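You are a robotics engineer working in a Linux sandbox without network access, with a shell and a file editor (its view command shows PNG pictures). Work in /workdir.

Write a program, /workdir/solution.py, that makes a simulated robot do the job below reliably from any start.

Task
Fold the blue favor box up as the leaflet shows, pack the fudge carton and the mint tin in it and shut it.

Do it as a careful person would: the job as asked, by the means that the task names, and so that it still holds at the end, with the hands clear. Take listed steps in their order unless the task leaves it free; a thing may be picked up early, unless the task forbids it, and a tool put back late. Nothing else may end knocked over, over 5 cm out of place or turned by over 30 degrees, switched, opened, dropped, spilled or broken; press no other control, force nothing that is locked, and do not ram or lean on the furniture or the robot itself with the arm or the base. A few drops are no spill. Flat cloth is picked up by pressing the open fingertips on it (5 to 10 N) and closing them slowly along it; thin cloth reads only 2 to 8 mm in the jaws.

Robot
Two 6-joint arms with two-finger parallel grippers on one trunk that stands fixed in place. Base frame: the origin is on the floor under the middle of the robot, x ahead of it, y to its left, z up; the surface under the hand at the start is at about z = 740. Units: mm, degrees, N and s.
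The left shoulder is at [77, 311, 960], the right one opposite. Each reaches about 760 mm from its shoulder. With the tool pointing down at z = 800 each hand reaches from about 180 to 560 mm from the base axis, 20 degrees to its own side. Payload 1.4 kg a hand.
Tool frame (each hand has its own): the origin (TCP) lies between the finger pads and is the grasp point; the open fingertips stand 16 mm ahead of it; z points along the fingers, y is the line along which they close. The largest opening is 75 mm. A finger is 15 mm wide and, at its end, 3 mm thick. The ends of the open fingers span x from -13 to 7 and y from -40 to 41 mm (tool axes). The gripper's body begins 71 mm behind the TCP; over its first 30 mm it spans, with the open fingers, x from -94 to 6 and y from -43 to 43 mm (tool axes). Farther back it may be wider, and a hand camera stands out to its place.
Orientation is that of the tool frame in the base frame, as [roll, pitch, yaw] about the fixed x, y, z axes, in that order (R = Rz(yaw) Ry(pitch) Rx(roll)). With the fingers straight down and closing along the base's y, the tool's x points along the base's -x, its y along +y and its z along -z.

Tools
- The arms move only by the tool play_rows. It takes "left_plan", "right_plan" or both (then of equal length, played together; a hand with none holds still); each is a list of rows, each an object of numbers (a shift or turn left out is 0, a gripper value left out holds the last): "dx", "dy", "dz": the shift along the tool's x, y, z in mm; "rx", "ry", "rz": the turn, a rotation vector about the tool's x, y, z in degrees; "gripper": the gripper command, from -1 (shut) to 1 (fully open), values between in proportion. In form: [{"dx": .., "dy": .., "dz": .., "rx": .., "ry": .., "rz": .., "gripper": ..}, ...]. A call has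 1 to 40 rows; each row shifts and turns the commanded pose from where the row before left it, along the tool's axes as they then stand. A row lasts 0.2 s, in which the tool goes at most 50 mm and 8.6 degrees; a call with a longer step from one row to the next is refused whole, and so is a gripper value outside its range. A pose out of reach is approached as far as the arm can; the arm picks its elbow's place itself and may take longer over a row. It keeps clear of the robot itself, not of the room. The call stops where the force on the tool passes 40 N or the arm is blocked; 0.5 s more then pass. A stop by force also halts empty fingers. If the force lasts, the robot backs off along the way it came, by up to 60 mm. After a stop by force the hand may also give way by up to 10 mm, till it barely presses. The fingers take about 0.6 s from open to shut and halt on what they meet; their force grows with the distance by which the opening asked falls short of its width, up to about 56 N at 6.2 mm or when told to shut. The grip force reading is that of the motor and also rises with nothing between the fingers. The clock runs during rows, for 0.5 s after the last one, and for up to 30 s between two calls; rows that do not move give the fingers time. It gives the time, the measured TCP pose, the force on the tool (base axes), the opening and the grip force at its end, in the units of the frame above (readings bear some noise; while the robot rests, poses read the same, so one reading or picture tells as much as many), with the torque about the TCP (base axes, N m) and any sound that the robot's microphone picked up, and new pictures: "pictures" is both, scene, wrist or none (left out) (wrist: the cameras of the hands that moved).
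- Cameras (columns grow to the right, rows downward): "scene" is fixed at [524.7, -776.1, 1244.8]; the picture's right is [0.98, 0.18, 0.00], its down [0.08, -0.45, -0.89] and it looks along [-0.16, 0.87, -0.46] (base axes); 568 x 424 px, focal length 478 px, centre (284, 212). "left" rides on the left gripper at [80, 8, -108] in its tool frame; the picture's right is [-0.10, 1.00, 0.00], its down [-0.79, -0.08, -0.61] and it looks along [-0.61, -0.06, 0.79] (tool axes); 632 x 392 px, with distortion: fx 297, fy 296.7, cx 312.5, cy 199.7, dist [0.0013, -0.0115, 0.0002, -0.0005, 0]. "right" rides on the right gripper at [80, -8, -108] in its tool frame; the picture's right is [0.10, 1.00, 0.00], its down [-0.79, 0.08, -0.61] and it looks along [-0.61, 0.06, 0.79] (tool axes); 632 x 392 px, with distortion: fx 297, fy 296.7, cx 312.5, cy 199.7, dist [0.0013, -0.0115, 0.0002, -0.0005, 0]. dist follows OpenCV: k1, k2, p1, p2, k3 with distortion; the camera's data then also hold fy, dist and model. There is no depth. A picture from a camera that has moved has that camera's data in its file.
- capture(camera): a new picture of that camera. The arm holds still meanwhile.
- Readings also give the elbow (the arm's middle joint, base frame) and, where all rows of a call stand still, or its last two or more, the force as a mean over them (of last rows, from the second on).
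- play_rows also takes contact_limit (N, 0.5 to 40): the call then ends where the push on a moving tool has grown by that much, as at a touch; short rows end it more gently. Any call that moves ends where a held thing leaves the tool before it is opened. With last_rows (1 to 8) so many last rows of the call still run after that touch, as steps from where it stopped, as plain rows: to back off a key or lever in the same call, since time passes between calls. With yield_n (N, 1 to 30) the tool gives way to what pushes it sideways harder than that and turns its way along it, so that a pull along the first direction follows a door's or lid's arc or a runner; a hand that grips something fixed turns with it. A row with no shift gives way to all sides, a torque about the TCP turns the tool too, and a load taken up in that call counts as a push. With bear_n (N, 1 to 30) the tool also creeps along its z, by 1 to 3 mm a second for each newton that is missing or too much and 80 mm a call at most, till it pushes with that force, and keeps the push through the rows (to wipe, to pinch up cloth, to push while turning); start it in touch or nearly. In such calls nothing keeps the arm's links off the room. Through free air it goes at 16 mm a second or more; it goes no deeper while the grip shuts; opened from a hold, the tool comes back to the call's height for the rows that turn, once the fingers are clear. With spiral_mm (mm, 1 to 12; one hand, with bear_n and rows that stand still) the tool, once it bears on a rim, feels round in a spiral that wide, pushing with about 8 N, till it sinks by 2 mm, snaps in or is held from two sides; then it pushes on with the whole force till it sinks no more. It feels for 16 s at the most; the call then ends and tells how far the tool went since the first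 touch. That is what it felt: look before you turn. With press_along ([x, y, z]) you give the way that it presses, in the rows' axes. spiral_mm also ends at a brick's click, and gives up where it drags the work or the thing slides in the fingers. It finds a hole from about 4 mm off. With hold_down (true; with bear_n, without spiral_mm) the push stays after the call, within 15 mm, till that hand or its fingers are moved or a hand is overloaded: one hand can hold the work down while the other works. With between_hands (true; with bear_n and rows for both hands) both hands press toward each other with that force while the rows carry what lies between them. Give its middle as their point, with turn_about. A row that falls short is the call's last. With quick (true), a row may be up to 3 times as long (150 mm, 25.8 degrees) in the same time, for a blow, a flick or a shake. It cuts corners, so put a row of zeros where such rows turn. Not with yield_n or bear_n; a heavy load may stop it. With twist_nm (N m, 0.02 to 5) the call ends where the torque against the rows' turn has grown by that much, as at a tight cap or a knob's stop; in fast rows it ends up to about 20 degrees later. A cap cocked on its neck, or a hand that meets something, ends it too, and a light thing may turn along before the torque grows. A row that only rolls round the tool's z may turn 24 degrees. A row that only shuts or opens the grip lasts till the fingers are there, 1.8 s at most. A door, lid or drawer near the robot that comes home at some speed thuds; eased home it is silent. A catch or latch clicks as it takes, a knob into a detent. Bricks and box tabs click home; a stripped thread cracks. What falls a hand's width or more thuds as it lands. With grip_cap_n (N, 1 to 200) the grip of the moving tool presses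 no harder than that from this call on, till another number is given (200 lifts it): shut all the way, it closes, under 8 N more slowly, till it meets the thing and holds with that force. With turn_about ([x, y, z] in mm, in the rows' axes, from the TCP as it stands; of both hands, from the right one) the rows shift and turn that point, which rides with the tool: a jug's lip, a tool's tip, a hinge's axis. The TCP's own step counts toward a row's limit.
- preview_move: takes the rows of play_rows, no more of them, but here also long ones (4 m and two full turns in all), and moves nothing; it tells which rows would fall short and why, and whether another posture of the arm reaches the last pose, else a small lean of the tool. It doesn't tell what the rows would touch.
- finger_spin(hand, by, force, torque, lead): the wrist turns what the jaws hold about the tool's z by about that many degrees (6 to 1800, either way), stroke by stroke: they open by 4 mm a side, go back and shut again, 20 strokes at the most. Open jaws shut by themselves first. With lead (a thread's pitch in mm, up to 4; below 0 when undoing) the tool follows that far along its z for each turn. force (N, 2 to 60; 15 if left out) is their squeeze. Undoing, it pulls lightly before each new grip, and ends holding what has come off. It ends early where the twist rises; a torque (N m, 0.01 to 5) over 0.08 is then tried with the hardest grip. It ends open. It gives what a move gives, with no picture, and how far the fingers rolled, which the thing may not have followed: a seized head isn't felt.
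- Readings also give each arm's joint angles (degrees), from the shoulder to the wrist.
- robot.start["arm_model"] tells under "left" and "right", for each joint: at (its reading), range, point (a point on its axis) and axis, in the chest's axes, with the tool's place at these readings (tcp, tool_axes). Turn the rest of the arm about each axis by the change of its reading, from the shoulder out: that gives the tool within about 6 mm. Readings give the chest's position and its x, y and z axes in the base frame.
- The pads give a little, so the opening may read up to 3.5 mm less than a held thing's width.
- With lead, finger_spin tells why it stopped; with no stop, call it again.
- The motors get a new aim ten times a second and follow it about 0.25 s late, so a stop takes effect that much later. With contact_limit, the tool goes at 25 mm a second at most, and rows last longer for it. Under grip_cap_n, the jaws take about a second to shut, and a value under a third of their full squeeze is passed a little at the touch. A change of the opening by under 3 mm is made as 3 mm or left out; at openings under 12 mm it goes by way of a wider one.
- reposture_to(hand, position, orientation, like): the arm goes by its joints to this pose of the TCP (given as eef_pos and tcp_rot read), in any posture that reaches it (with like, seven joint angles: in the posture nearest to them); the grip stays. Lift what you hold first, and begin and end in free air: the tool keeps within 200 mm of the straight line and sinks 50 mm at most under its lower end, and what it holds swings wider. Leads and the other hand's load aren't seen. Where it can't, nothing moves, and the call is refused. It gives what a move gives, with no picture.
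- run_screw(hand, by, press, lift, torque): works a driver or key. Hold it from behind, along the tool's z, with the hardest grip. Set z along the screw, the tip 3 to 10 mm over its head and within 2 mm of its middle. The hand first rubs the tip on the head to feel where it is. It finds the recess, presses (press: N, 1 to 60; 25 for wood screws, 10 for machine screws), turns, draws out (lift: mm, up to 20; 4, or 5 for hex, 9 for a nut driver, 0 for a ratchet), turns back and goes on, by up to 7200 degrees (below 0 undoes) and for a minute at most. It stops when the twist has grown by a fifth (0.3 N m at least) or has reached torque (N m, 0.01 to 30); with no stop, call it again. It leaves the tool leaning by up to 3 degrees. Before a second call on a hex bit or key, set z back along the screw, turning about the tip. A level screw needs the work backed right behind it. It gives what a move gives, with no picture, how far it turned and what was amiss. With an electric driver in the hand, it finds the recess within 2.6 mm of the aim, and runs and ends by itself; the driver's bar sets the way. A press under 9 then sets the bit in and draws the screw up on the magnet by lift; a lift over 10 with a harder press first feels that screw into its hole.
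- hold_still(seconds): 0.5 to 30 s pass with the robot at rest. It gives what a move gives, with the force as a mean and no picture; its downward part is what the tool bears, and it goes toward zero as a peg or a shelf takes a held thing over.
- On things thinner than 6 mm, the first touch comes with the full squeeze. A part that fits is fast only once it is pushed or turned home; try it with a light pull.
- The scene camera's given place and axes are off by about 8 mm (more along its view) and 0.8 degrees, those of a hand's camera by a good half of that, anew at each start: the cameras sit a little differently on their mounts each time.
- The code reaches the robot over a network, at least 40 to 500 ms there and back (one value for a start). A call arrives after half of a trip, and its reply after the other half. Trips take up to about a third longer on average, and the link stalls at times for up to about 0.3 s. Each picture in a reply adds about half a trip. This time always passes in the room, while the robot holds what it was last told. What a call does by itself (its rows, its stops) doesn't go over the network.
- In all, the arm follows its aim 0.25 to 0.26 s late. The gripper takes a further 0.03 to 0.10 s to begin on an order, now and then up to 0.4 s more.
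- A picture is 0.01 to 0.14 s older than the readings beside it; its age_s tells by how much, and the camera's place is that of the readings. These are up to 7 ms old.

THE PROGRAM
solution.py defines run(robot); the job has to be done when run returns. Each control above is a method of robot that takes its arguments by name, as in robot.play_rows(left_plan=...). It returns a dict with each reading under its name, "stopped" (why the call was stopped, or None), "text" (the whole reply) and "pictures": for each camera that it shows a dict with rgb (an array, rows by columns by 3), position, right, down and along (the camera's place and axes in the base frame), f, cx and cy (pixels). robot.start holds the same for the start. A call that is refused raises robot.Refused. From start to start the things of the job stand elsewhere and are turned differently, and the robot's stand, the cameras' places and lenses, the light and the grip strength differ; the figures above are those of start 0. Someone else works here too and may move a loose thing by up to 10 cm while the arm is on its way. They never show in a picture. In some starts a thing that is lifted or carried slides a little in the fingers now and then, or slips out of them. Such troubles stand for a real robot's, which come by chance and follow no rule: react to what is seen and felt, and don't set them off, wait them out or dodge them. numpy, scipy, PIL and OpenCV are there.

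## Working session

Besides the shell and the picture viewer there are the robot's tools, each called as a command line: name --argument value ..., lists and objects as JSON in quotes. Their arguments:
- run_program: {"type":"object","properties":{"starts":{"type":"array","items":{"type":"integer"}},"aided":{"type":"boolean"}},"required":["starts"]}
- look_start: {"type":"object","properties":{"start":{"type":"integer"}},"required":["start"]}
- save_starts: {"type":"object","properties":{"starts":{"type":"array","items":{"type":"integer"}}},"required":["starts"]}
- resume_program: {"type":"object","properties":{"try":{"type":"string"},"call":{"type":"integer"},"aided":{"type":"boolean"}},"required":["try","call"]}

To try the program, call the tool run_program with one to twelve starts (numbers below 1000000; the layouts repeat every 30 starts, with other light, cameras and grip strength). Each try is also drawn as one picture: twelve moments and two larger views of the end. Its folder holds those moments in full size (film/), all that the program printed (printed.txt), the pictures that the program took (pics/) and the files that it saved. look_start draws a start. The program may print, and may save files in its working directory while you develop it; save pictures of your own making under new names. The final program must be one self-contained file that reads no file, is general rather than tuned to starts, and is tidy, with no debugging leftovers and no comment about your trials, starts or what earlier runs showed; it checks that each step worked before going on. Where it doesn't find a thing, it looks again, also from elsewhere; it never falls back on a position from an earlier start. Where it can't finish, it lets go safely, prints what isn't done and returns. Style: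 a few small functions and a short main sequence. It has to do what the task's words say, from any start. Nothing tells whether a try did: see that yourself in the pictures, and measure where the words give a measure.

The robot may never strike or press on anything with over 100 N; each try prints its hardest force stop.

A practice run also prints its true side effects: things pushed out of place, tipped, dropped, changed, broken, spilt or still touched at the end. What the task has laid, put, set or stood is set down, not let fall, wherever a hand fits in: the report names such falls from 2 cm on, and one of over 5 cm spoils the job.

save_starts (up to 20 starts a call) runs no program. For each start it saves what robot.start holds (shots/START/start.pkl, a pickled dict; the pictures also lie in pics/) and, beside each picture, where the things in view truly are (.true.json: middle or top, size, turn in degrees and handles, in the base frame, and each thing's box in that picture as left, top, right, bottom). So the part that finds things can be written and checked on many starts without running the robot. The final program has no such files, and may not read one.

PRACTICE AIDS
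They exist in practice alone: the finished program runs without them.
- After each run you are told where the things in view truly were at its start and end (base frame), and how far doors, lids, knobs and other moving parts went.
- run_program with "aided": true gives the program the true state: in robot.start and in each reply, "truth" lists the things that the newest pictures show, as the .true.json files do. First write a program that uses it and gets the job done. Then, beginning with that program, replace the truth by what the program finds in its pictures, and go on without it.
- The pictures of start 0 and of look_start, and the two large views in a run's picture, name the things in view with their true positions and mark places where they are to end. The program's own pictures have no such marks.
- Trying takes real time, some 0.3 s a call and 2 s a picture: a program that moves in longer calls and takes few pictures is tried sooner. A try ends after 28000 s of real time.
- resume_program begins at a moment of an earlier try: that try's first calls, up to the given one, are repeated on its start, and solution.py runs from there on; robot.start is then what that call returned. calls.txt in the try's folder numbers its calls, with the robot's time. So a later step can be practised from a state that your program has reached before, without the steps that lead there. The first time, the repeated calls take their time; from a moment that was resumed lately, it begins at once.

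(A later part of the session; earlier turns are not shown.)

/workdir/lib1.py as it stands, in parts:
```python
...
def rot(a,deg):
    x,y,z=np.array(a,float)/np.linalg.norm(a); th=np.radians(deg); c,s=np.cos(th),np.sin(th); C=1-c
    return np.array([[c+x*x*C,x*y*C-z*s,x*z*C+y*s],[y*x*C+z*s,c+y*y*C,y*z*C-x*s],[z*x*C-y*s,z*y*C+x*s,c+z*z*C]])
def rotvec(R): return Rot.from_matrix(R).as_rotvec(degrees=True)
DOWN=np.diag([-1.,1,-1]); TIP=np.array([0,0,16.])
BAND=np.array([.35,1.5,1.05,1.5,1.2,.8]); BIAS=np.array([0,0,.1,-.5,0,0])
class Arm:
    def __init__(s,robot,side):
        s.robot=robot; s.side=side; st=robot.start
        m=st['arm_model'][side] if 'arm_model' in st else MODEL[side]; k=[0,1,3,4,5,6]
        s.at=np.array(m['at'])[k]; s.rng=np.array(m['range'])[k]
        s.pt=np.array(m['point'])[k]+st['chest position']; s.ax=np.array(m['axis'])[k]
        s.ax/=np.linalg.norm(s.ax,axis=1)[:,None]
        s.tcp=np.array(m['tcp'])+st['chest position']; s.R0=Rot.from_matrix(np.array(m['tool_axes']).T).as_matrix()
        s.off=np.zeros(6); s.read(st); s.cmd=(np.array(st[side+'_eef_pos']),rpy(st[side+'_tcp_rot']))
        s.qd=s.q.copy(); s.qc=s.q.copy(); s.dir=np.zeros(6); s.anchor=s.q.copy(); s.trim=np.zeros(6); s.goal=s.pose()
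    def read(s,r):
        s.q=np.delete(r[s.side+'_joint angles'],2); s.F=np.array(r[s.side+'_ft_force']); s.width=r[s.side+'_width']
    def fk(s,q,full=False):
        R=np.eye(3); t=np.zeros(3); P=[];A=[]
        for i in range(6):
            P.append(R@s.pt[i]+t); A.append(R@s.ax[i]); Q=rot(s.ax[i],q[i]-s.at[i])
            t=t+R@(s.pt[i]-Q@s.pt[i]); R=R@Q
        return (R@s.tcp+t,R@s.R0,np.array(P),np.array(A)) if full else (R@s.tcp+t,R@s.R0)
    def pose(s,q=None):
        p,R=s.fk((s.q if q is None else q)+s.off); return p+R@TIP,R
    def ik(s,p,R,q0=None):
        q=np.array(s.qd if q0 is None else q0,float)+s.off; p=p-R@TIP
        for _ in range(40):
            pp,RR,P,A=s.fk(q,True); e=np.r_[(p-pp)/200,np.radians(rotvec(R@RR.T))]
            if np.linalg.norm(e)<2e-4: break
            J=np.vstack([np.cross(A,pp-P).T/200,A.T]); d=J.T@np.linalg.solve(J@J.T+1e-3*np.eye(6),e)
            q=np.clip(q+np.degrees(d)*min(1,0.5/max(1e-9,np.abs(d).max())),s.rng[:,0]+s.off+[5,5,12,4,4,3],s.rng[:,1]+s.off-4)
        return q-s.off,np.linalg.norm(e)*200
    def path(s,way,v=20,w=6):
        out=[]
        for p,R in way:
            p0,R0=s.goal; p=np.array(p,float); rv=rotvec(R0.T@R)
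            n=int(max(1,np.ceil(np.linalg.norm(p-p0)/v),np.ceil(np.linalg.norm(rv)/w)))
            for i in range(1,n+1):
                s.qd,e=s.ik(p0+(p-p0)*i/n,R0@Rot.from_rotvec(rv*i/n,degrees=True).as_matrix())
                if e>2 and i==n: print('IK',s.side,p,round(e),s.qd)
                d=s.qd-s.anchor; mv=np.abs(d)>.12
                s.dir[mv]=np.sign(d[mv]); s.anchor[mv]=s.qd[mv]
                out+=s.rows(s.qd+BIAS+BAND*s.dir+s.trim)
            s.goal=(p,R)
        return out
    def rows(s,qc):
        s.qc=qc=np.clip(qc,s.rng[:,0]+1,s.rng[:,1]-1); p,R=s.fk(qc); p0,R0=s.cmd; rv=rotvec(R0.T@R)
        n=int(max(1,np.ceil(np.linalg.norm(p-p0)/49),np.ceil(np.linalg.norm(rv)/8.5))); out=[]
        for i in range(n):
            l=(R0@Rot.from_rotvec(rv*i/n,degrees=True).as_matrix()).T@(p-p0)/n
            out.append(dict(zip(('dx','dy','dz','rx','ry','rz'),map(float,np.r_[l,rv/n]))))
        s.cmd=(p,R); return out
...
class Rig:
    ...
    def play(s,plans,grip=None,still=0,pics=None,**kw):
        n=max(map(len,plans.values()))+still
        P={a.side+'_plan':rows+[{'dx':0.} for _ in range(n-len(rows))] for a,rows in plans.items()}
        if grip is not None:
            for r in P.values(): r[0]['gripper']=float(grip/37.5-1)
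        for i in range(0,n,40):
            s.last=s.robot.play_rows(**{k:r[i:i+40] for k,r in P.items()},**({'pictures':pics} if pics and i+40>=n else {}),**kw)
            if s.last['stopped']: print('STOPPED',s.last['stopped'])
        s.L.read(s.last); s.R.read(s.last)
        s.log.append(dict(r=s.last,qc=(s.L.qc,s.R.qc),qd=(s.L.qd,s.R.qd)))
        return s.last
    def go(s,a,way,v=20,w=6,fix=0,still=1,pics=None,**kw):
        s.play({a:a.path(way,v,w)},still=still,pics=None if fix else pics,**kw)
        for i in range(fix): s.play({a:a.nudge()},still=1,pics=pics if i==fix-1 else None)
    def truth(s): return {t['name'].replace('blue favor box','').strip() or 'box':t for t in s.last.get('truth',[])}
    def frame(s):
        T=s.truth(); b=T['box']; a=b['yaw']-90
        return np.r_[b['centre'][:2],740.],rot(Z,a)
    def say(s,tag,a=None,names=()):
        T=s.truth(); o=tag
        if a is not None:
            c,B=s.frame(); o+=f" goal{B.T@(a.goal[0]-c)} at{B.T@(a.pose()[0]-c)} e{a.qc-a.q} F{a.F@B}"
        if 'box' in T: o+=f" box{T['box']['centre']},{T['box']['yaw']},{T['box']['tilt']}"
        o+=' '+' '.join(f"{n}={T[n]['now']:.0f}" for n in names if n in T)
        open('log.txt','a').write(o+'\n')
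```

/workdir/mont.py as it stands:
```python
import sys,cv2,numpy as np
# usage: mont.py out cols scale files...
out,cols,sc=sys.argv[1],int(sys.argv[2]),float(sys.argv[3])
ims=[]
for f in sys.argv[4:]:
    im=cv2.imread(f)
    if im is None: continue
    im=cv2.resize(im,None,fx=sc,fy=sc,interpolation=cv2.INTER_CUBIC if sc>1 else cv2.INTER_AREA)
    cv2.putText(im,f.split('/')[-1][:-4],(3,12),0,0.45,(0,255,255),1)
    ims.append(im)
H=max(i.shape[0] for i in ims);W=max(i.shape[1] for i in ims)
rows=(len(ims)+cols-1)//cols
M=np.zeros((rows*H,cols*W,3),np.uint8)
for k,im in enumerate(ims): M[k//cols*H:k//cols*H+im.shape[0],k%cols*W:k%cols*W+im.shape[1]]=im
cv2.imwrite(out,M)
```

View /workdir/v/a.png

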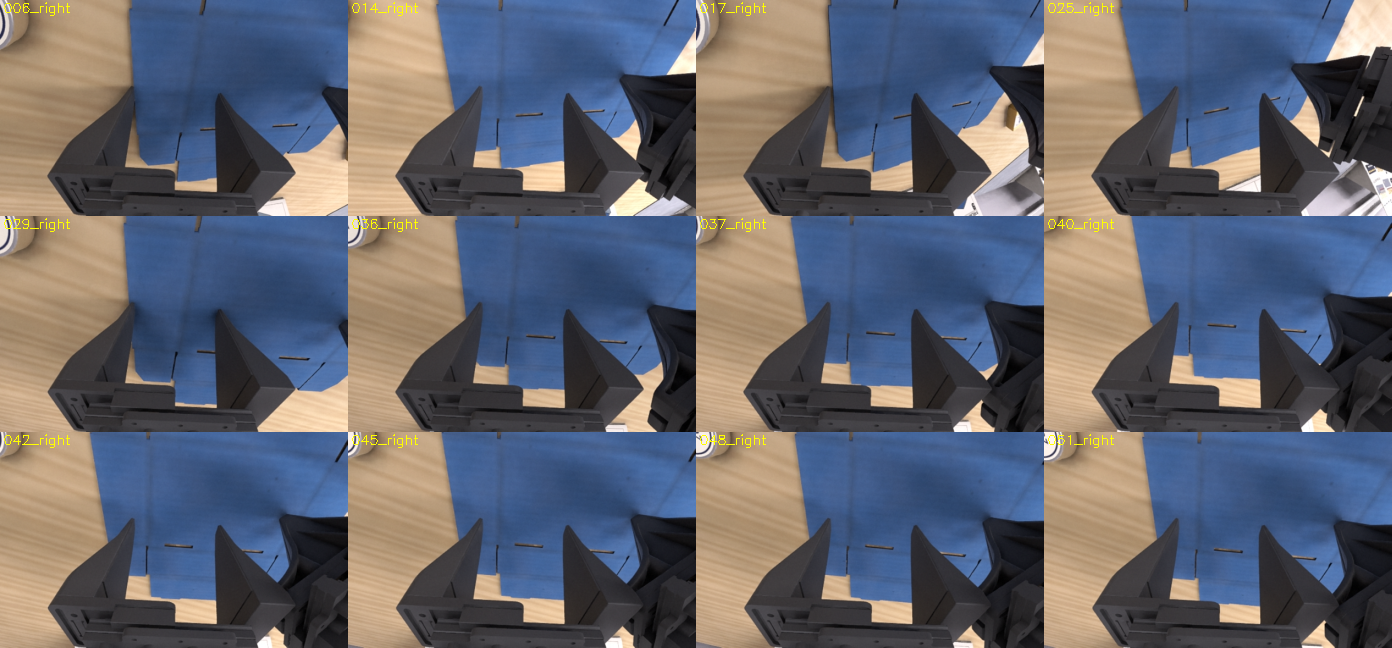

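```bash
cd /workdir; python3 - <<'EOF'
s=open('lib1.py').read()
s=s.replace("""        for p,R in way:
            p0,R0=s.goal; p=np.array(p,float); rv=rotvec(R0.T@R)
            n=int(max(1,np.ceil(np.linalg.norm(p-p0)/v),np.ceil(np.linalg.norm(rv)/w)))
""","""        for p,R,*f in way:
            p0,R0=s.goal; p=np.array(p,float); rv=rotvec(R0.T@R); F0=s.push; F1=np.array(f[0] if f else [0,0,0.])
            n=int(max(1,np.ceil(np.linalg.norm(p-p0)/v),np.ceil(np.linalg.norm(rv)/w),np.ceil(np.linalg.norm(F1-F0)/3)))
""")
s=s.replace("""                out+=s.rows(s.qd+BIAS+BAND*s.dir+s.trim)
""","""                s.push=F0+(F1-F0)*i/n; pp,RR,P,A=s.fk(s.qd,True)
                out+=s.rows(s.qd+BIAS+BAND*s.dir+s.trim+np.cross(A,pp+RR@s.pt_-P)@s.push/1000/STIFF)
""")
s=s.replace("s.trim=np.zeros(6);","s.trim=np.zeros(6); s.push=np.zeros(3); s.pt_=TIP;")
s=s.replace("BAND=np","STIFF=np.radians([80,80,80,10,10,10]); BAND=np")
s=s.replace("return p+R@TIP,R","return p+R@s.pt_,R").replace("p=p-R@TIP","p=p-R@s.pt_")
s=s.replace("    def path(s,","    def use(s,pt):\n        pt=np.array(pt,float); s.goal=(s.goal[0]+s.goal[1]@(pt-s.pt_),s.goal[1]); s.pt_=pt\n    def path(s,")
s=s.replace("""f" goal{B.T@(a.goal[0]-c)} at{B.T@(a.pose()[0]-c)} e{a.qc-a.q} F{a.F@B}\"""","""f" at{B.T@(a.pose()[0]-c)} e{a.qc-a.q} F{a.F@B}\"""")
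s=s.replace("""o+=f" box{T['box']['centre']},{T['box']['yaw']},{T['box']['tilt']}\"""","""o+=" box%d,%d,%d,%d,%d"%(*T['box']['centre'],T['box']['yaw'],T['box']['tilt'])""")
s=s.replace("""' '.join(f"{n}={T[n]['now']:.0f}" for n in names if n in T)""","""' '.join(f"{''.join(w[0] for w in n.split())}={T[n]['now']:.0f}" for n in names if n in T)""")
s+="""    def dump(s):
        pickle.dump((s.robot.start,s.log),open('log.pkl','wb'))
"""
open('lib1.py','w').write(s)
EOF
cat > body.py <<'EOF'
def run(robot):
    g=Rig(robot); L,R=g.L,g.R
    R.off=np.array([-1.12,0.85,-1.36,2.36,-0.10,-4.58]); R.goal=R.pose()
    c,B=g.frame(); W=lambda u,v,z:c+B@[u,v,z]
    N=['left side','left front ear','left back ear']
    RL=rot(Z,-50)@rot(Y,-30)@DOWN
    g.play({L:L.path([(W(0,72,60),RL)],40,8)},grip=0)
    g.go(L,[(W(0,72,6),RL),(W(0,72,6),RL,-20*Z)],v=10); g.say('L down',L)
    R.use([0,-20,16]); g.play({R:[{'dx':0.}]},grip=40)
    for th,f in ((20,5),(30,5),(10,8),(20,8),(30,8),(20,12),(40,8)):
        c,B=g.frame()
        RR=B@rot(X,th)@DOWN
        arc=lambda a,r=51.3:W(0,-86.5-r*np.cos(np.radians(a)),r*np.sin(np.radians(a)))
        rad=lambda a:B@[0,np.cos(np.radians(a)),-np.sin(np.radians(a))]
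        g.go(R,[(W(0,-152,30),RR)],v=40); g.go(R,[(W(0,-152,0),RR,-2*Z)],v=8)
        g.go(R,[(arc(0),RR,-2*Z+B@Y*2),(arc(0),RR,-1*Z+B@Y*f)],v=5); g.say(f'R in {th} {f}',R,N)
        for a in (10,20,30):
            g.go(R,[(arc(a),RR,B@Y*f*(1 if a<25 else .6)+Z*1.5)],v=4,still=0); g.say('R up',R,N)
        robot.capture(camera='right')
        if g.truth()['left side']['now']>10: break
    for a in (45,60,75,90,105,120,135):
        RR=B@rot(X,min(th,20 if a<100 else 0))@DOWN
        g.go(R,[(arc(a-25,40),RR),(arc(a-12,40),RR),(arc(a,40),RR,rad(a-90)*1.5)],v=5,pics='wrist'); g.say('R fold',R,N)
        g.go(R,[(arc(a-15,42),RR),(arc(a-30,42),RR),(arc(a-45,42),RR),(arc(max(5,a-60),42),RR)],v=10); g.say('   off',R,N)
    for i in range(3): g.last=robot.hold_still(seconds=5); g.say('wait',None,N)
    g.dump()
EOF
cat lib1.py body.py > solution.py
```

```text
(no output)
```

run_program --starts '[0]' --aided true

```text
start 0: the program ran to its end; ended at 123 s after 69 calls; force stops 1, the hardest at 40 N; side effects: fv box is still touched; picture: runs/009_start0/film.png
truly, at the start (base frame, mm): blue favor box middle [403.0, -22.0, 741.0], turned 106.0 degrees; fudge carton middle [449.0, 230.0, 749.0], turned -125.0 degrees; blue favor box inside top [401.0, -22.0, 743.0], turned 106.0 degrees; mint tin middle [407.0, -253.0, 749.0], turned -165.0 degrees; blue favor box left lid wing middle [264.0, -165.0, 741.0], turned to 0.0 degrees (shut 90.0, open 0.0); blue favor box left back ear middle [349.0, -153.0, 741.0], turned to 0.0 degrees (shut 90.0, open 0.0); blue favor box lid middle [240.0, -67.0, 741.0], turned to -0.0 degrees (shut 90.0, open 0.0); blue favor box back wall middle [319.0, -45.0, 741.0], turned to -0.0 degrees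 (shut 90.0, open 0.0); blue favor box left side middle [433.0, -130.0, 741.0], turned to -0.0 degrees (shut 90.0, open 0.0); blue favor box lid flap middle [165.0, -88.0, 741.0], turned to -0.0 degrees (shut 90.0, open 0.0); blue favor box right lid wing middle [210.0, 29.0, 741.0], turned to 0.0 degrees (shut 90.0, open 0.0); blue favor box left front ear middle [517.0, -106.0, 741.0], turned to -0.0 degrees (shut 90.0, open 0.0); blue favor box right back ear middle [289.0, 63.0, 741.0], turned to 0.0 degrees (shut 90.0, open 0.0); blue favor box front wall middle [487.0, 1.0, 741.0], turned to -0.0 degrees (shut 90.0, open 0.0); blue favor box right side middle [373.0, 86.0, 741.0], turned to -0.0 degrees (shut 90.0, open 0.0); blue favor box wall top middle [515.0, 9.0, 741.0], turned to -0.0 degrees (shut 90.0, open 0.0)
truly, at the end (base frame, mm): blue favor box middle [400.0, -3.0, 741.0], turned 103.0 degrees; fudge carton middle [449.0, 230.0, 749.0], turned -125.0 degrees; blue favor box inside top [399.0, -3.0, 743.0], turned 103.0 degrees; mint tin middle [407.0, -253.0, 749.0], turned -165.0 degrees; blue favor box right side middle [375.0, 106.0, 742.0], turned to 1.2 degrees (shut 90.0, open 0.0); blue favor box left side middle [426.0, -112.0, 742.0], turned to -0.0 degrees (shut 90.0, open 0.0); blue favor box right front ear middle [460.0, 126.0, 742.0], turned to 0.0 degrees (shut 90.0, open 0.0); blue favor box right back ear middle [290.0, 86.0, 742.0], turned to 0.2 degrees (shut 90.0, open 0.0); blue favor box left back ear middle [342.0, -132.0, 742.0], turned to 0.9 degrees (shut 90.0, open 0.0); blue favor box front wall middle [485.0, 17.0, 742.0], turned to 0.1 degrees (shut 90.0, open 0.0); blue favor box left front ear middle [511.0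, -92.0, 742.0], turned to 1.1 degrees (shut 90.0, open 0.0); blue favor box back wall middle [316.0, -23.0, 741.0], turned to 0.0 degrees (shut 90.0, open 0.0); blue favor box wall top middle [513.0, 24.0, 742.0], turned to 0.0 degrees (shut 90.0, open 0.0); blue favor box inner wall middle [541.0, 30.0, 742.0], turned to 0.0 degrees (shut 90.0, open 0.0); blue favor box left lid wing middle [256.0, -141.0, 742.0], turned to 0.1 degrees (shut 90.0, open 0.0); blue favor box lid middle [236.0, -42.0, 741.0], turned to -0.0 degrees (shut 90.0, open 0.0)
truly, parts that move: blue favor box left lid wing turns from 90 (shut) to 0 (open) degrees: 0 at the start, 0 to 0.1 on the way, 0.1 at the end; blue favor box left back ear turns from 90 (shut) to 0 (open) degrees: 0 at the start, -0.1 to 0.9 on the way, 0.9 at the end; blue favor box lid turns from 90 (shut) to 0 (open) degrees: -0 at the start, -0.2 to -0 on the way, -0 at the end; blue favor box back wall turns from 90 (shut) to 0 (open) degrees: -0 at the start, -0 to 1.6 on the way, 0 at the end; blue favor box left side turns from 90 (shut) to 0 (open) degrees: -0 at the start, -0.1 to 3.7 on the way, -0 at the end; blue favor box lid flap turns from 90 (shut) to 0 (open) degrees: -0 at the start, -0 to -0 on the way, -0 at the end; blue favor box right lid wing turns from 90 (shut) to 0 (open) degrees: 0 at the start, 0 to 0.8 on the way, 0.7 at the end; blue favor box left front ear turns from 90 (shut) to 0 (open) degrees: -0 at the start, -0.1 to 1.4 on the way, 1.1 at the end
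STOPPED stopped in row 5 (left hand): the force on the tool passed its limit at 40 N (the readings are from after the stop); the commanded pose is now the measured one
```

```bash
cd /workdir; D=$(ls -d runs/* | tail -1); cat $D/log.txt;  python3 mont.py v/a.png 4 0.55 $(ls $D/pics/*.png | tail -n +4)
```

```text
L down at[ 1.7 79.3  0.9] e[ 0.1  6.7  4.1  8.6 -0.3  0.8] F[ 0.7  1.9 25.4] box403,-22,742,105,0 
R in 20 5 at[  -0.2 -139.3    0.3] e[ 2.  -0.9  0.7 -1.9 -6.   1.9] F[ 4.7 -7.4 -0.3] box403,-22,742,105,0 ls=-0 lfe=-0 lbe=0
R up at[  -1.2 -139.3    5.3] e[ 2.1 -2.4 -1.2  1.3 -6.7  2.2] F[-1.2 -6.7 -3.3] box403,-22,743,105,1 ls=0 lfe=-0 lbe=0
R up at[  -1.1 -138.1   14.7] e[ 2.3 -2.3 -1.2  1.2 -6.6  2.3] F[ 0.8 -6.6 -3. ] box403,-22,746,105,3 ls=1 lfe=-0 lbe=0
R up at[  -1.2 -138.2   22.1] e[ 2.2 -2.4 -1.3  1.3 -4.6  2.1] F[ 1.1 -6.3 -3.9] box403,-22,748,105,5 ls=2 lfe=-0 lbe=0
R in 30 5 at[   1.7 -139.7    0.3] e[ 2.1 -1.1  1.2 -1.5 -5.4  1.7] F[ 6.1 -8.   0.5] box403,-22,742,105,0 ls=1 lfe=-0 lbe=-0
R up at[   0.4 -139.6    7.1] e[ 2.2 -2.6 -0.3  1.2 -6.5  2.1] F[-1.  -5.4 -2.8] box403,-22,743,105,1 ls=1 lfe=-0 lbe=-0
R up at[   0.3 -138.8   16.8] e[ 2.4 -2.4 -0.5  1.1 -6.5  2.2] F[ 2.4 -7.5 -2.9] box403,-22,747,105,4 ls=1 lfe=-0 lbe=-0
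R up at[   0.9 -138.4   22.6] e[ 2.1 -2.6 -0.5  1.2 -5.   2. ] F[ 1.6 -6.2 -2.9] box403,-22,749,105,5 ls=2 lfe=-0 lbe=-0
R in 10 8 at[  -7.1 -130.7   -0. ] e[ 4.3  1.4  0.6 -3.7 -0.6  3.6] F[  3.2 -12.5  14.7] box404,-21,741,105,0 ls=-0 lfe=1 lbe=1
R up at[ -8.4 -82.1   8.9] e[ 1.3 -2.8 -2.5  2.2  7.7  2.9] F[ 2.4 -0.  -0.3] box404,-21,742,105,0 ls=-0 lfe=1 lbe=1
R up at[ -8.6 -81.   10.2] e[ 1.5 -3.6 -2.8  3.3  7.8  3. ] F[ 1.6  0.5 -3.3] box404,-21,742,105,0 ls=-0 lfe=1 lbe=1
R up at[ -9.5 -88.   15.7] e[ 1.6 -3.6 -3.2  3.6 10.   2.7] F[-0.8  0.4 -3.2] box404,-21,742,105,0 ls=-0 lfe=1 lbe=1
R in 20 8 at[  -4.2 -136.7   -0.2] e[ 4.3 -2.3  0.8 -1.8 -0.1  4. ] F[  4.2 -12.7   6.2] box403,-7,741,105,0 ls=0 lfe=1 lbe=1
R up at[  -5.5 -137.9    2.6] e[ 4.2 -3.8 -1.7  2.2 -0.6  4.4] F[-3.1 -8.3 -1.8] box402,-4,742,105,0 ls=1 lfe=1 lbe=1
R up at[  -4.6 -137.9    4. ] e[ 4.4 -4.7 -2.   2.7 -0.4  4.7] F[-1.5 -7.3 -3. ] box401,-3,742,104,0 ls=2 lfe=1 lbe=1
R up at[  -4.8 -138.2    7.6] e[ 3.9 -5.4 -1.8  2.9  2.7  4.5] F[ 0.1 -6.3 -4.3] box401,-3,742,104,0 ls=4 lfe=1 lbe=1
R in 30 8 at[ -5.2 -84.1  11.6] e[ 1.  -3.1  1.  -0.9  7.2  3. ] F[ 1.1 -1.   2.1] box401,-3,742,104,0 ls=-0 lfe=1 lbe=1
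R up at[-10.6 -81.9  18.9] e[ 1.2 -4.6 -1.3  1.5  7.3  3.4] F[-2.4 -0.5 -1.6] box401,-3,742,104,0 ls=-0 lfe=1 lbe=1
R up at[-13.6 -80.9  21.1] e[ 1.4 -5.5 -1.4  1.6  7.4  3.6] F[-0.5  0.8 -3.5] box401,-3,742,104,0 ls=-0 lfe=1 lbe=1
R up at[-11.3 -84.2  27.1] e[ 1.3 -5.6 -1.4  1.8 10.   3.5] F[ 0.1 -0.3 -2.8] box401,-3,742,104,0 ls=-0 lfe=1 lbe=1
R in 20 12 at[ -8.7 -69.3   2.4] e[ 1.3 -0.4 -0.1  0.5  6.8  2.3] F[ 0.6 -2.4  3.7] box401,-2,741,104,0 ls=1 lfe=1 lbe=1
R up at[-12.5 -67.6  13.7] e[ 1.6 -4.4 -2.2  2.5  7.5  2.7] F[-0.6  0.4 -3.1] box401,-2,741,104,0 ls=1 lfe=1 lbe=1
R up at[-12.3 -66.6  22.8] e[ 1.8 -4.3 -2.2  2.2  7.6  3.1] F[-0.3 -0.3 -2.9] box401,-2,741,104,0 ls=1 lfe=1 lbe=1
R up at[-10.3 -76.3  26.4] e[ 1.4 -4.5 -2.   2.3 10.1  2.5] F[ 0.3  1.4 -3.6] box401,-2,741,104,0 ls=1 lfe=1 lbe=1
R in 40 8 at[ -8.9 -88.1   7.4] e[ 0.3 -4.7  1.9 -2.2  6.8  3.7] F[ 3.5 -1.6 -1. ] box400,0,741,103,0 ls=-0 lfe=1 lbe=1
R up at[-18.6 -85.7  14. ] e[ 0.6 -6.4  1.3 -0.4  6.6  4.3] F[ 3.1 -0.1 -3. ] box400,-1,741,103,0 ls=-0 lfe=1 lbe=1
R up at[-22.1 -84.4  19.2] e[ 0.8 -7.2  1.4 -1.1  6.8  4.8] F[ 2.9 -0.7 -3.1] box400,-1,741,103,0 ls=-0 lfe=1 lbe=1
R up at[-17.3 -88.4  26.9] e[ 0.8 -7.   1.4 -0.9  9.3  4.7] F[ 3.5 -0.3 -4. ] box400,-1,741,103,0 ls=-0 lfe=1 lbe=1
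R fold at[  -4.9 -100.    15.9] e[ 2.  -4.3 -2.3  2.9  9.2  3.1] F[-0.2  0.4 -3. ] box400,-1,741,103,0 ls=-0 lfe=1 lbe=1
   off at[  -3.6 -108.8    2.6] e[ 0.2 -2.8 -1.1  1.1 10.   0.9] F[-3.7  1.7  1.5] box400,-1,741,103,0 ls=-0 lfe=1 lbe=1
R fold at[ -5.6 -93.2  23.6] e[ 2.1 -3.6 -2.9  3.1  8.5  3. ] F[ 1.7 -0.7 -3.2] box400,-1,741,103,0 ls=-0 lfe=1 lbe=1
   off at[  -4.6 -109.3    0.5] e[ 0.2  0.2  0.5 -1.3  9.9  1.1] F[-1.1 -0.   8.7] box400,-1,741,103,0 ls=-0 lfe=1 lbe=1
R fold at[ -5.5 -84.4  29.6] e[ 2.2 -3.3 -2.7  2.7  8.4  3.1] F[ 1.5  0.1 -3.2] box401,-1,741,103,0 ls=-0 lfe=1 lbe=1
   off at[  -4.4 -106.9    1.3] e[ 0.5 -1.   0.7 -0.8  8.2  1.2] F[-2.   0.7  4.9] box400,-2,741,103,0 ls=-0 lfe=1 lbe=1
R fold at[ -9.6 -72.   29.3] e[ 2.2 -3.2 -3.4  2.8  9.2  3. ] F[-0.2 -0.1 -4.2] box400,-2,741,103,0 ls=-0 lfe=1 lbe=1
   off at[  -5.6 -106.5    7. ] e[ 0.6 -0.7 -0.7  0.6  7.4  1.6] F[ 0.6 -0.   2.4] box400,-2,741,103,0 ls=-0 lfe=1 lbe=1
R fold at[ -5.  -59.3  33.6] e[ 1.8  3.6 -6.1  5.1  8.5  3.1] F[-7.3 -2.6  0.4] box400,-2,741,103,0 ls=-0 lfe=1 lbe=1
   off at[  -3.5 -105.1   17. ] e[ 1.4 -1.3 -2.4  1.9  9.6  1.7] F[ 6.5  2.8 -1.1] box400,-2,741,103,0 ls=-0 lfe=1 lbe=1
R fold at[ -8.6 -50.9  29. ] e[ 1.7  3.7 -6.2  4.6  8.5  3.3] F[-8.3 -3.4  1.3] box400,-2,741,103,0 ls=-0 lfe=1 lbe=1
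   off at[ -5.5 -97.9  19.6] e[ 1.5 -1.7 -2.7  2.   9.5  2.1] F[ 7.7  2.6 -2.3] box400,-3,741,103,0 ls=-0 lfe=1 lbe=1
R fold at[ -5.9 -43.7  26.4] e[ 1.9  4.4 -6.3  1.8  8.7  3.2] F[-9.8 -6.3  3. ] box400,-3,741,103,0 ls=-0 lfe=1 lbe=1
   off at[ -5.5 -86.9  25.2] e[ 1.4 -1.5 -2.8  2.1  9.5  1.7] F[ 7.2  2.9 -1.8] box400,-3,741,103,0 ls=-0 lfe=1 lbe=1
wait box400,-3,741,103,0 ls=-0 lfe=1 lbe=1
wait box400,-3,741,103,0 ls=-0 lfe=1 lbe=1
wait box400,-3,741,103,0 ls=-0 lfe=1 lbe=1
```

View /workdir/v/a.png

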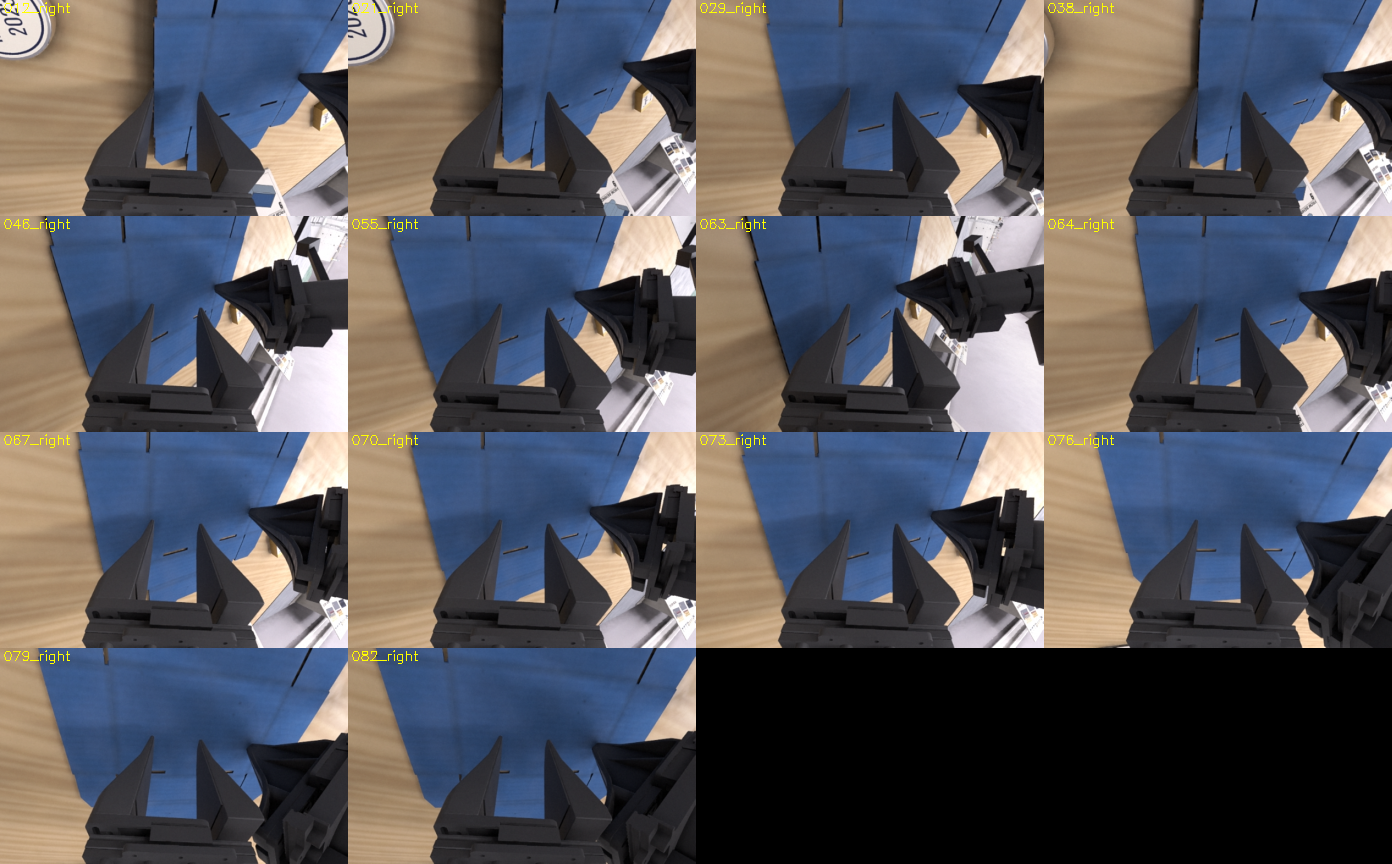

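```bash
cd /workdir; python3 - <<'EOF'
s=open('lib1.py').read()
s=s.replace("""            if s.last['stopped']: print('STOPPED',s.last['stopped'])
""","""            if s.last['stopped']:
                s.dump(); raise SystemExit('STOPPED '+s.last['stopped'])
""")
open('lib1.py','w').write(s)
EOF
cat > body.py <<'EOF'
def run(robot):
    g=Rig(robot); L,R=g.L,g.R
    R.off=np.array([-1.12,0.85,-1.36,2.36,-0.10,-4.58]); R.goal=R.pose()
    c,B=g.frame(); W=lambda u,v,z:c+B@[u,v,z]
    N=['left side','left front ear','left back ear']
    RL=B@rot(X,-35)@DOWN
    g.play({R:R.path([(W(0,-170,100),B@rot(X,20)@DOWN)],40,8)},grip=40)
    g.play({L:L.path([(W(0,5,60),RL)],40,8)},grip=0)
    g.go(L,[(W(0,5,4),RL),(W(0,5,4),RL,-12*Z)],v=10); g.say('L down',L)
    R.use([0,-20,16])
    for th,f in ((25,4),(25,6),(35,6)):
        c,B=g.frame()
        RR=B@rot(X,th)@DOWN
        arc=lambda a,r=51.3:W(0,-86.5-r*np.cos(np.radians(a)),r*np.sin(np.radians(a)))
        rad=lambda a:B@[0,np.cos(np.radians(a)),-np.sin(np.radians(a))]
        g.go(R,[(W(0,-152,30),RR)],v=40); g.go(R,[(W(0,-152,0),RR,-2*Z)],v=8)
        g.go(R,[(arc(0),RR,-2*Z+B@Y*2),(arc(0),RR,-1*Z+B@Y*f)],v=5); g.say(f'R in {th} {f}',R,N)
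        for a in (10,20,30,40):
            g.go(R,[(arc(a),RR,B@Y*f*(1 if a<25 else .7)+Z*1.5)],v=4,still=0); g.say('R up',R,N)
        robot.capture(camera='right')
        if g.truth()['left side']['now']>10: break
    for a in (45,60,75,90,105,120,135):
        RR=B@rot(X,min(th,20 if a<100 else 10))@DOWN
        g.go(R,[(arc(a-12,40),RR),(arc(a,40),RR,rad(a-90)*1.5)],v=5,pics='wrist'); g.say('R fold',R,N)
        g.go(R,[(arc(a-15,42),RR),(arc(max(15,a-30),42),RR),(arc(max(15,a-45),42),RR),(arc(max(15,a-60),42),RR)],v=10); g.say('   off',R,N)
    for i in range(3): g.last=robot.hold_still(seconds=5); g.say('wait',None,N)
    g.dump()
EOF
cat lib1.py body.py > solution.py
```

```text
(no output)
```

run_program --starts '[0]' --aided true

```text
start 0: the program ran to its end; ended at 89 s after 44 calls; force stops 0; side effects: fv box is still touched; picture: runs/010_start0/film.png
truly, at the start (base frame, mm): blue favor box middle [403.0, -22.0, 741.0], turned 106.0 degrees; fudge carton middle [449.0, 230.0, 749.0], turned -125.0 degrees; blue favor box inside top [401.0, -22.0, 743.0], turned 106.0 degrees; mint tin middle [407.0, -253.0, 749.0], turned -165.0 degrees; blue favor box left lid wing middle [264.0, -165.0, 741.0], turned to 0.0 degrees (shut 90.0, open 0.0); blue favor box left back ear middle [349.0, -153.0, 741.0], turned to 0.0 degrees (shut 90.0, open 0.0); blue favor box lid middle [240.0, -67.0, 741.0], turned to -0.0 degrees (shut 90.0, open 0.0); blue favor box back wall middle [319.0, -45.0, 741.0], turned to -0.0 degrees (shut 90.0, open 0.0); blue favor box left side middle [433.0, -130.0, 741.0], turned to -0.0 degrees (shut 90.0, open 0.0); blue favor box lid flap middle [165.0, -88.0, 741.0], turned to -0.0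 degrees (shut 90.0, open 0.0); blue favor box right lid wing middle [210.0, 29.0, 741.0], turned to 0.0 degrees (shut 90.0, open 0.0); blue favor box left front ear middle [517.0, -106.0, 741.0], turned to -0.0 degrees (shut 90.0, open 0.0); blue favor box right back ear middle [289.0, 63.0, 741.0], turned to 0.0 degrees (shut 90.0, open 0.0); blue favor box front wall middle [487.0, 1.0, 741.0], turned to -0.0 degrees (shut 90.0, open 0.0); blue favor box right side middle [373.0, 86.0, 741.0], turned to -0.0 degrees (shut 90.0, open 0.0); blue favor box wall top middle [515.0, 9.0, 741.0], turned to -0.0 degrees (shut 90.0, open 0.0)
truly, at the end (base frame, mm): blue favor box middle [404.0, -24.0, 741.0], turned 105.0 degrees; fudge carton middle [449.0, 230.0, 749.0], turned -125.0 degrees; blue favor box inside top [402.0, -25.0, 743.0], turned 105.0 degrees; mint tin middle [407.0, -253.0, 749.0], turned -165.0 degrees; blue favor box left side middle [434.0, -132.0, 741.0], turned to 0.0 degrees (shut 90.0, open 0.0); blue favor box back wall middle [320.0, -47.0, 741.0], turned to 0.0 degrees (shut 90.0, open 0.0); blue favor box front wall middle [488.0, -1.0, 741.0], turned to 0.0 degrees (shut 90.0, open 0.0); blue favor box right side middle [374.0, 84.0, 742.0], turned to 0.0 degrees (shut 90.0, open 0.0); blue favor box left back ear middle [350.0, -155.0, 742.0], turned to 0.1 degrees (shut 90.0, open 0.0); blue favor box left front ear middle [518.0, -109.0, 742.0], turned to 0.0 degrees (shut 90.0, open 0.0); blue favor box wall top middle [516.0, 6.0, 742.0], turned to -0.0 degrees (shut 90.0, open 0.0); blue favor box right back ear middle [291.0, 61.0, 742.0], turned to 0.0 degrees (shut 90.0, open 0.0); blue favor box right front ear middle [459.0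, 107.0, 742.0], turned to -0.0 degrees (shut 90.0, open 0.0); blue favor box inner wall middle [543.0, 14.0, 742.0], turned to -0.0 degrees (shut 90.0, open 0.0); blue favor box lid middle [241.0, -69.0, 742.0], turned to -0.0 degrees (shut 90.0, open 0.0); blue favor box left lid wing middle [264.0, -167.0, 742.0], turned to -0.0 degrees (shut 90.0, open 0.0)
truly, parts that move: blue favor box left lid wing turns from 90 (shut) to 0 (open) degrees: 0 at the start, 0 to 0 on the way, -0 at the end; blue favor box left back ear turns from 90 (shut) to 0 (open) degrees: 0 at the start, 0 to 0.1 on the way, 0.1 at the end; blue favor box lid turns from 90 (shut) to 0 (open) degrees: -0 at the start, -0 to -0 on the way, -0 at the end; blue favor box back wall turns from 90 (shut) to 0 (open) degrees: -0 at the start, -0 to -0 on the way, 0 at the end; blue favor box left side turns from 90 (shut) to 0 (open) degrees: -0 at the start, -0 to 10.2 on the way, 0 at the end; blue favor box lid flap turns from 90 (shut) to 0 (open) degrees: -0 at the start, -0 to -0 on the way, -0 at the end; blue favor box right lid wing turns from 90 (shut) to 0 (open) degrees: 0 at the start, 0 to 0 on the way, 0 at the end; blue favor box left front ear turns from 90 (shut) to 0 (open) degrees: -0 at the start, -0 to -0 on the way, 0 at the end
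```

```bash
cd /workdir; D=$(ls -d runs/* | tail -1); cat $D/log.txt;  python3 mont.py v/a.png 4 0.55 $(ls $D/pics/*.png | tail -n +4)
```

```text
L down at[-6.9  7.1  4.2] e[-0.   5.5  2.4  3.8  5.8 -1. ] F[-1.3  4.2 18.5] box404,-24,741,105,0 
R in 25 4 at[   1.1 -139.4    1.1] e[ 1.8 -0.9  1.  -1.7 -4.7  1.6] F[ 6.  -5.8  0. ] box404,-24,741,105,0 ls=0 lfe=0 lbe=0
R up at[  -1.  -139.2    4.3] e[ 1.9 -2.5 -1.3  2.  -5.6  1.9] F[-0.3 -5.7 -4.3] box404,-24,741,105,0 ls=2 lfe=0 lbe=0
R up at[  -2.4 -123.2   16.5] e[ 1.  -2.4 -1.3  1.6 -3.3  1.3] F[ 0.4  0.3 -4. ] box404,-24,741,105,0 ls=0 lfe=0 lbe=0
R up at[  -1.5 -110.1   29.4] e[ 0.1 -2.1 -1.2  1.5 -0.2  0.9] F[ 0.7 -0.1 -2.8] box404,-24,741,105,0 ls=0 lfe=0 lbe=0
R up at[  -1.5 -107.6   35.5] e[ 0.5 -2.3 -1.2  1.5 -0.2  1. ] F[-0.4 -0.7 -3.9] box404,-24,741,105,0 ls=0 lfe=0 lbe=0
R in 25 6 at[   0.7 -138.2    0.6] e[ 2.4 -1.2  1.3 -2.  -6.3  2.2] F[ 3.4 -7.4  0.7] box404,-24,741,105,0 ls=0 lfe=0 lbe=0
R up at[  -0.7 -138.1    5. ] e[ 2.5 -2.4 -1.2  2.  -7.1  2.5] F[-0.8 -7.6 -3.5] box404,-24,741,105,0 ls=3 lfe=0 lbe=0
R up at[  -0.4 -136.8   12. ] e[ 2.6 -2.6 -1.4  2.2 -7.2  2.5] F[-1.1 -9.1 -4.9] box404,-24,741,105,0 ls=10 lfe=0 lbe=0
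R up at[  -1.2 -104.1   30.7] e[-0.1 -2.3 -0.7  1.2 -1.1  0.7] F[-1.7  0.1 -3.5] box404,-24,741,105,0 ls=0 lfe=0 lbe=0
R up at[  -2.1 -101.4   37.4] e[ 0.3 -2.4 -0.8  1.1 -1.1  0.5] F[-1.  -1.  -3.3] box404,-24,741,105,0 ls=0 lfe=0 lbe=0
R in 35 6 at[   0.9 -139.5    1.1] e[ 2.3 -0.6  0.8 -0.9 -6.2  1.8] F[ 3.8 -7.6 -0.1] box404,-24,741,105,0 ls=0 lfe=0 lbe=0
R up at[  -0.9 -138.6    3.8] e[ 2.3 -2.2  0.4  3.2 -7.5  2.3] F[ 3.4 -8.6 -3.9] box404,-24,741,105,0 ls=2 lfe=0 lbe=0
R up at[ -10.8 -101.4   25.4] e[ 0.  -2.2  0.4  0.8 -1.2  1. ] F[ 5.  -0.1 -3.4] box404,-24,741,105,0 ls=0 lfe=0 lbe=0
R up at[ -11.1 -101.7   30.3] e[ 0.1 -2.7  0.4  0.7  0.4  0.6] F[ 2.  -0.1 -2.7] box404,-24,741,105,0 ls=0 lfe=0 lbe=0
R up at[ -6.3 -98.8  43.1] e[ 0.3 -1.9  0.5  1.   0.4  0.5] F[ 6.8 -2.  -1.3] box404,-24,741,105,0 ls=0 lfe=0 lbe=0
R fold at[  -2.9 -109.9   26.9] e[ 0.4 -2.  -1.4  1.2  0.9  0.7] F[ 0.6 -0.4 -3.4] box404,-24,741,105,0 ls=0 lfe=0 lbe=0
   off at[   0.5 -127.6    8.4] e[-0.3  1.4  0.9 -1.3  1.1 -0.6] F[0.9 0.1 2.4] box404,-24,741,105,0 ls=0 lfe=0 lbe=0
R fold at[  -2.2 -104.1   30.9] e[ 0.4 -1.9 -1.7  1.7 -0.5  0.6] F[ 0.2 -1.8 -3.2] box404,-24,741,105,0 ls=0 lfe=0 lbe=0
   off at[   1.2 -128.1    8.6] e[-0.3  1.4  1.  -1.3  0.9 -0.7] F[0.  0.  2.7] box404,-24,741,105,0 ls=0 lfe=0 lbe=0
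R fold at[ -0.9 -93.6  36. ] e[ 0.3 -2.  -1.1  1.2 -0.5  0.4] F[ 2.3 -0.2 -2.4] box404,-24,741,105,0 ls=0 lfe=0 lbe=0
   off at[   1.  -128.8    8.9] e[-0.3  1.4  1.1 -1.5  0.7 -0.7] F[-1.1  0.3  3.5] box404,-24,741,105,0 ls=0 lfe=0 lbe=0
R fold at[  1.4 -83.7  35. ] e[ 0.4 -2.2 -0.9 -1.4 -0.6  0.6] F[ 1.2 -1.5 -2.4] box404,-24,741,105,0 ls=0 lfe=0 lbe=0
   off at[  -1.1 -124.8   18.1] e[-0.3  1.7  0.2 -1.   0.7 -0.7] F[-0.2  1.4  2.6] box404,-24,741,105,0 ls=0 lfe=0 lbe=0
R fold at[  1.3 -70.4  36.9] e[ 0.3  1.5 -1.2 -1.5  0.3  0.8] F[-5.7 -2.4  0.6] box404,-24,741,105,0 ls=0 lfe=0 lbe=0
   off at[  -2.5 -117.5   23.4] e[-0.4  1.3 -0.  -0.8  0.8 -0.5] F[-1.7  0.2  2. ] box404,-24,741,105,0 ls=0 lfe=0 lbe=0
R fold at[ -0.8 -61.8  33. ] e[ 0.1  2.  -1.8 -1.4 -0.1  0.3] F[-7.2 -1.7  1.2] box404,-24,741,105,0 ls=0 lfe=0 lbe=0
   off at[  -1.9 -108.5   29.6] e[-0.4  0.8  0.7 -1.3  0.8 -0.8] F[-0.3 -0.   0.8] box404,-24,741,105,0 ls=0 lfe=0 lbe=0
R fold at[  2.7 -55.1  27.3] e[ 0.3  2.1 -1.6 -1.   0.1  0.8] F[-6.2 -1.6  1.4] box404,-24,741,105,0 ls=0 lfe=0 lbe=0
   off at[  -2.  -100.3   33.3] e[-0.3 -2.3  0.8 -1.5  0.6 -0.6] F[ 8.1  1.7 -2.5] box404,-24,741,105,0 ls=0 lfe=0 lbe=0
wait box404,-24,741,105,0 ls=0 lfe=0 lbe=0
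wait box404,-24,741,105,0 ls=0 lfe=0 lbe=0
wait box404,-24,741,105,0 ls=0 lfe=0 lbe=0
```

View /workdir/v/a.png

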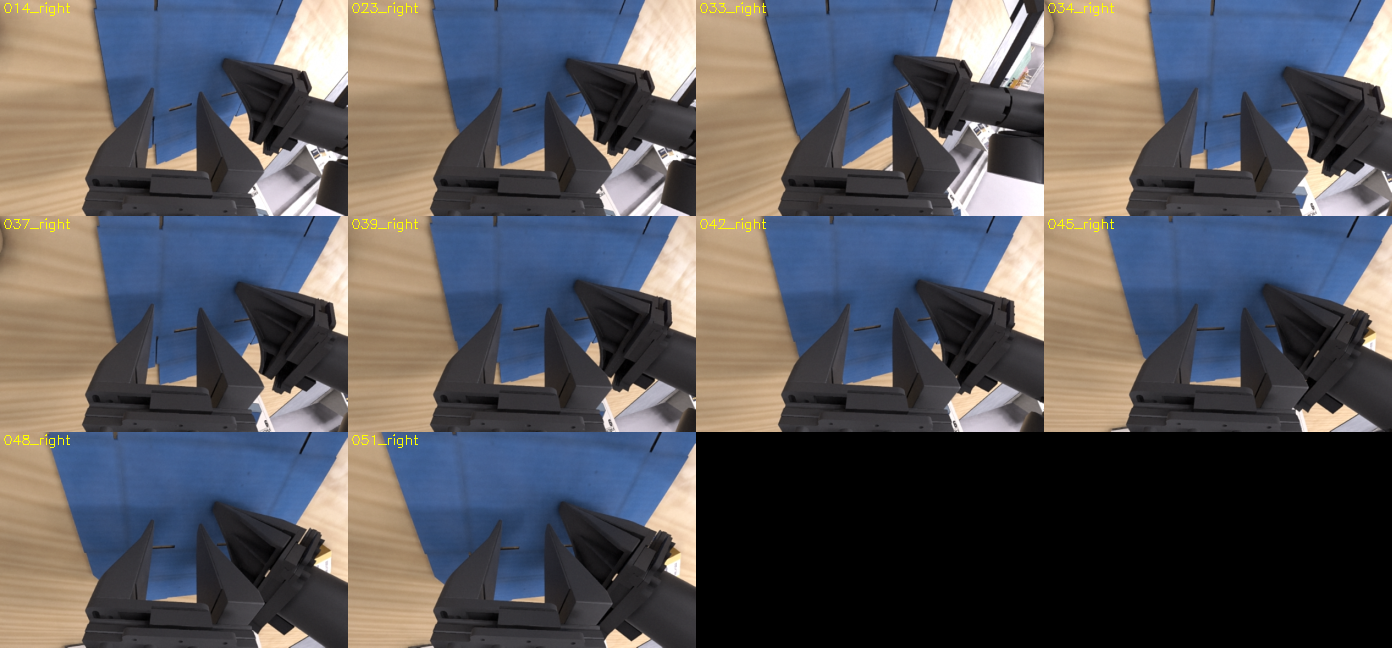

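```bash
cd /workdir; cat > body.py <<'EOF'
def run(robot):
    g=Rig(robot); L,R=g.L,g.R
    R.off=np.array([-1.12,0.85,-1.36,2.36,-0.10,-4.58]); R.goal=R.pose()
    c,B=g.frame(); W=lambda u,v,z:c+B@[u,v,z]
    N=['left side']
    RL=B@rot(X,-35)@DOWN
    g.play({R:R.path([(W(0,-170,100),B@rot(X,20)@DOWN)],40,8)},grip=60)
    g.play({L:L.path([(W(0,25,60),RL)],40,8)},grip=0)
    g.go(L,[(W(0,25,4),RL),(W(0,25,4),RL,-15*Z)],v=10); g.say('L down',L)
    R.use([0,-30,16])
    for th,f,v in ((12,6,4),(12,6,10),(12,9,6),(20,9,6),(7,9,6),(30,9,6)):
        c,B=g.frame()
        RR=B@rot(X,th)@DOWN
        arc=lambda a,r=51.3:W(0,-86.5-r*np.cos(np.radians(a)),r*np.sin(np.radians(a)))
        rad=lambda a:B@[0,np.cos(np.radians(a)),-np.sin(np.radians(a))]
        g.go(R,[(W(0,-152,30),RR)],v=40); g.go(R,[(W(0,-152,0),RR,-2*Z)],v=8)
        g.go(R,[(arc(0),RR,-2*Z+B@Y*2),(arc(0),RR,-2*Z+B@Y*f)],v=5); g.say(f'R in {th} {f}',R,N)
        g.go(R,[(arc(a),RR,B@Y*f*(1 if a<25 else .7)+Z*1.5) for a in (10,20)],v=v,still=0); g.say('R up',R,N)
        g.go(R,[(arc(a),RR,B@Y*f*(1 if a<25 else .7)+Z*1.5) for a in (30,40)],v=v,still=0); g.say('R up',R,N)
        if g.truth()['left side']['now']>10: break
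    else: return g.dump()
    for a in (60,75,90,105,120,135):
        RR=B@rot(X,min(th,20 if a<100 else 10))@DOWN
        g.go(R,[(arc(a-12,40),RR,rad(a-100)*3),(arc(a,40),RR,rad(a-90)*3)],v=5,pics='wrist'); g.say('R fold',R,N)
        g.go(R,[(arc(a-15,42),RR),(arc(max(15,a-30),42),RR),(arc(max(15,a-45),42),RR),(arc(max(15,a-60),42),RR)],v=10); g.say('   off',R,N)
    for i in range(3): g.last=robot.hold_still(seconds=5); g.say('wait',None,N)
    g.dump()
EOF
cat lib1.py body.py > solution.py
```

```text
(no output)
```

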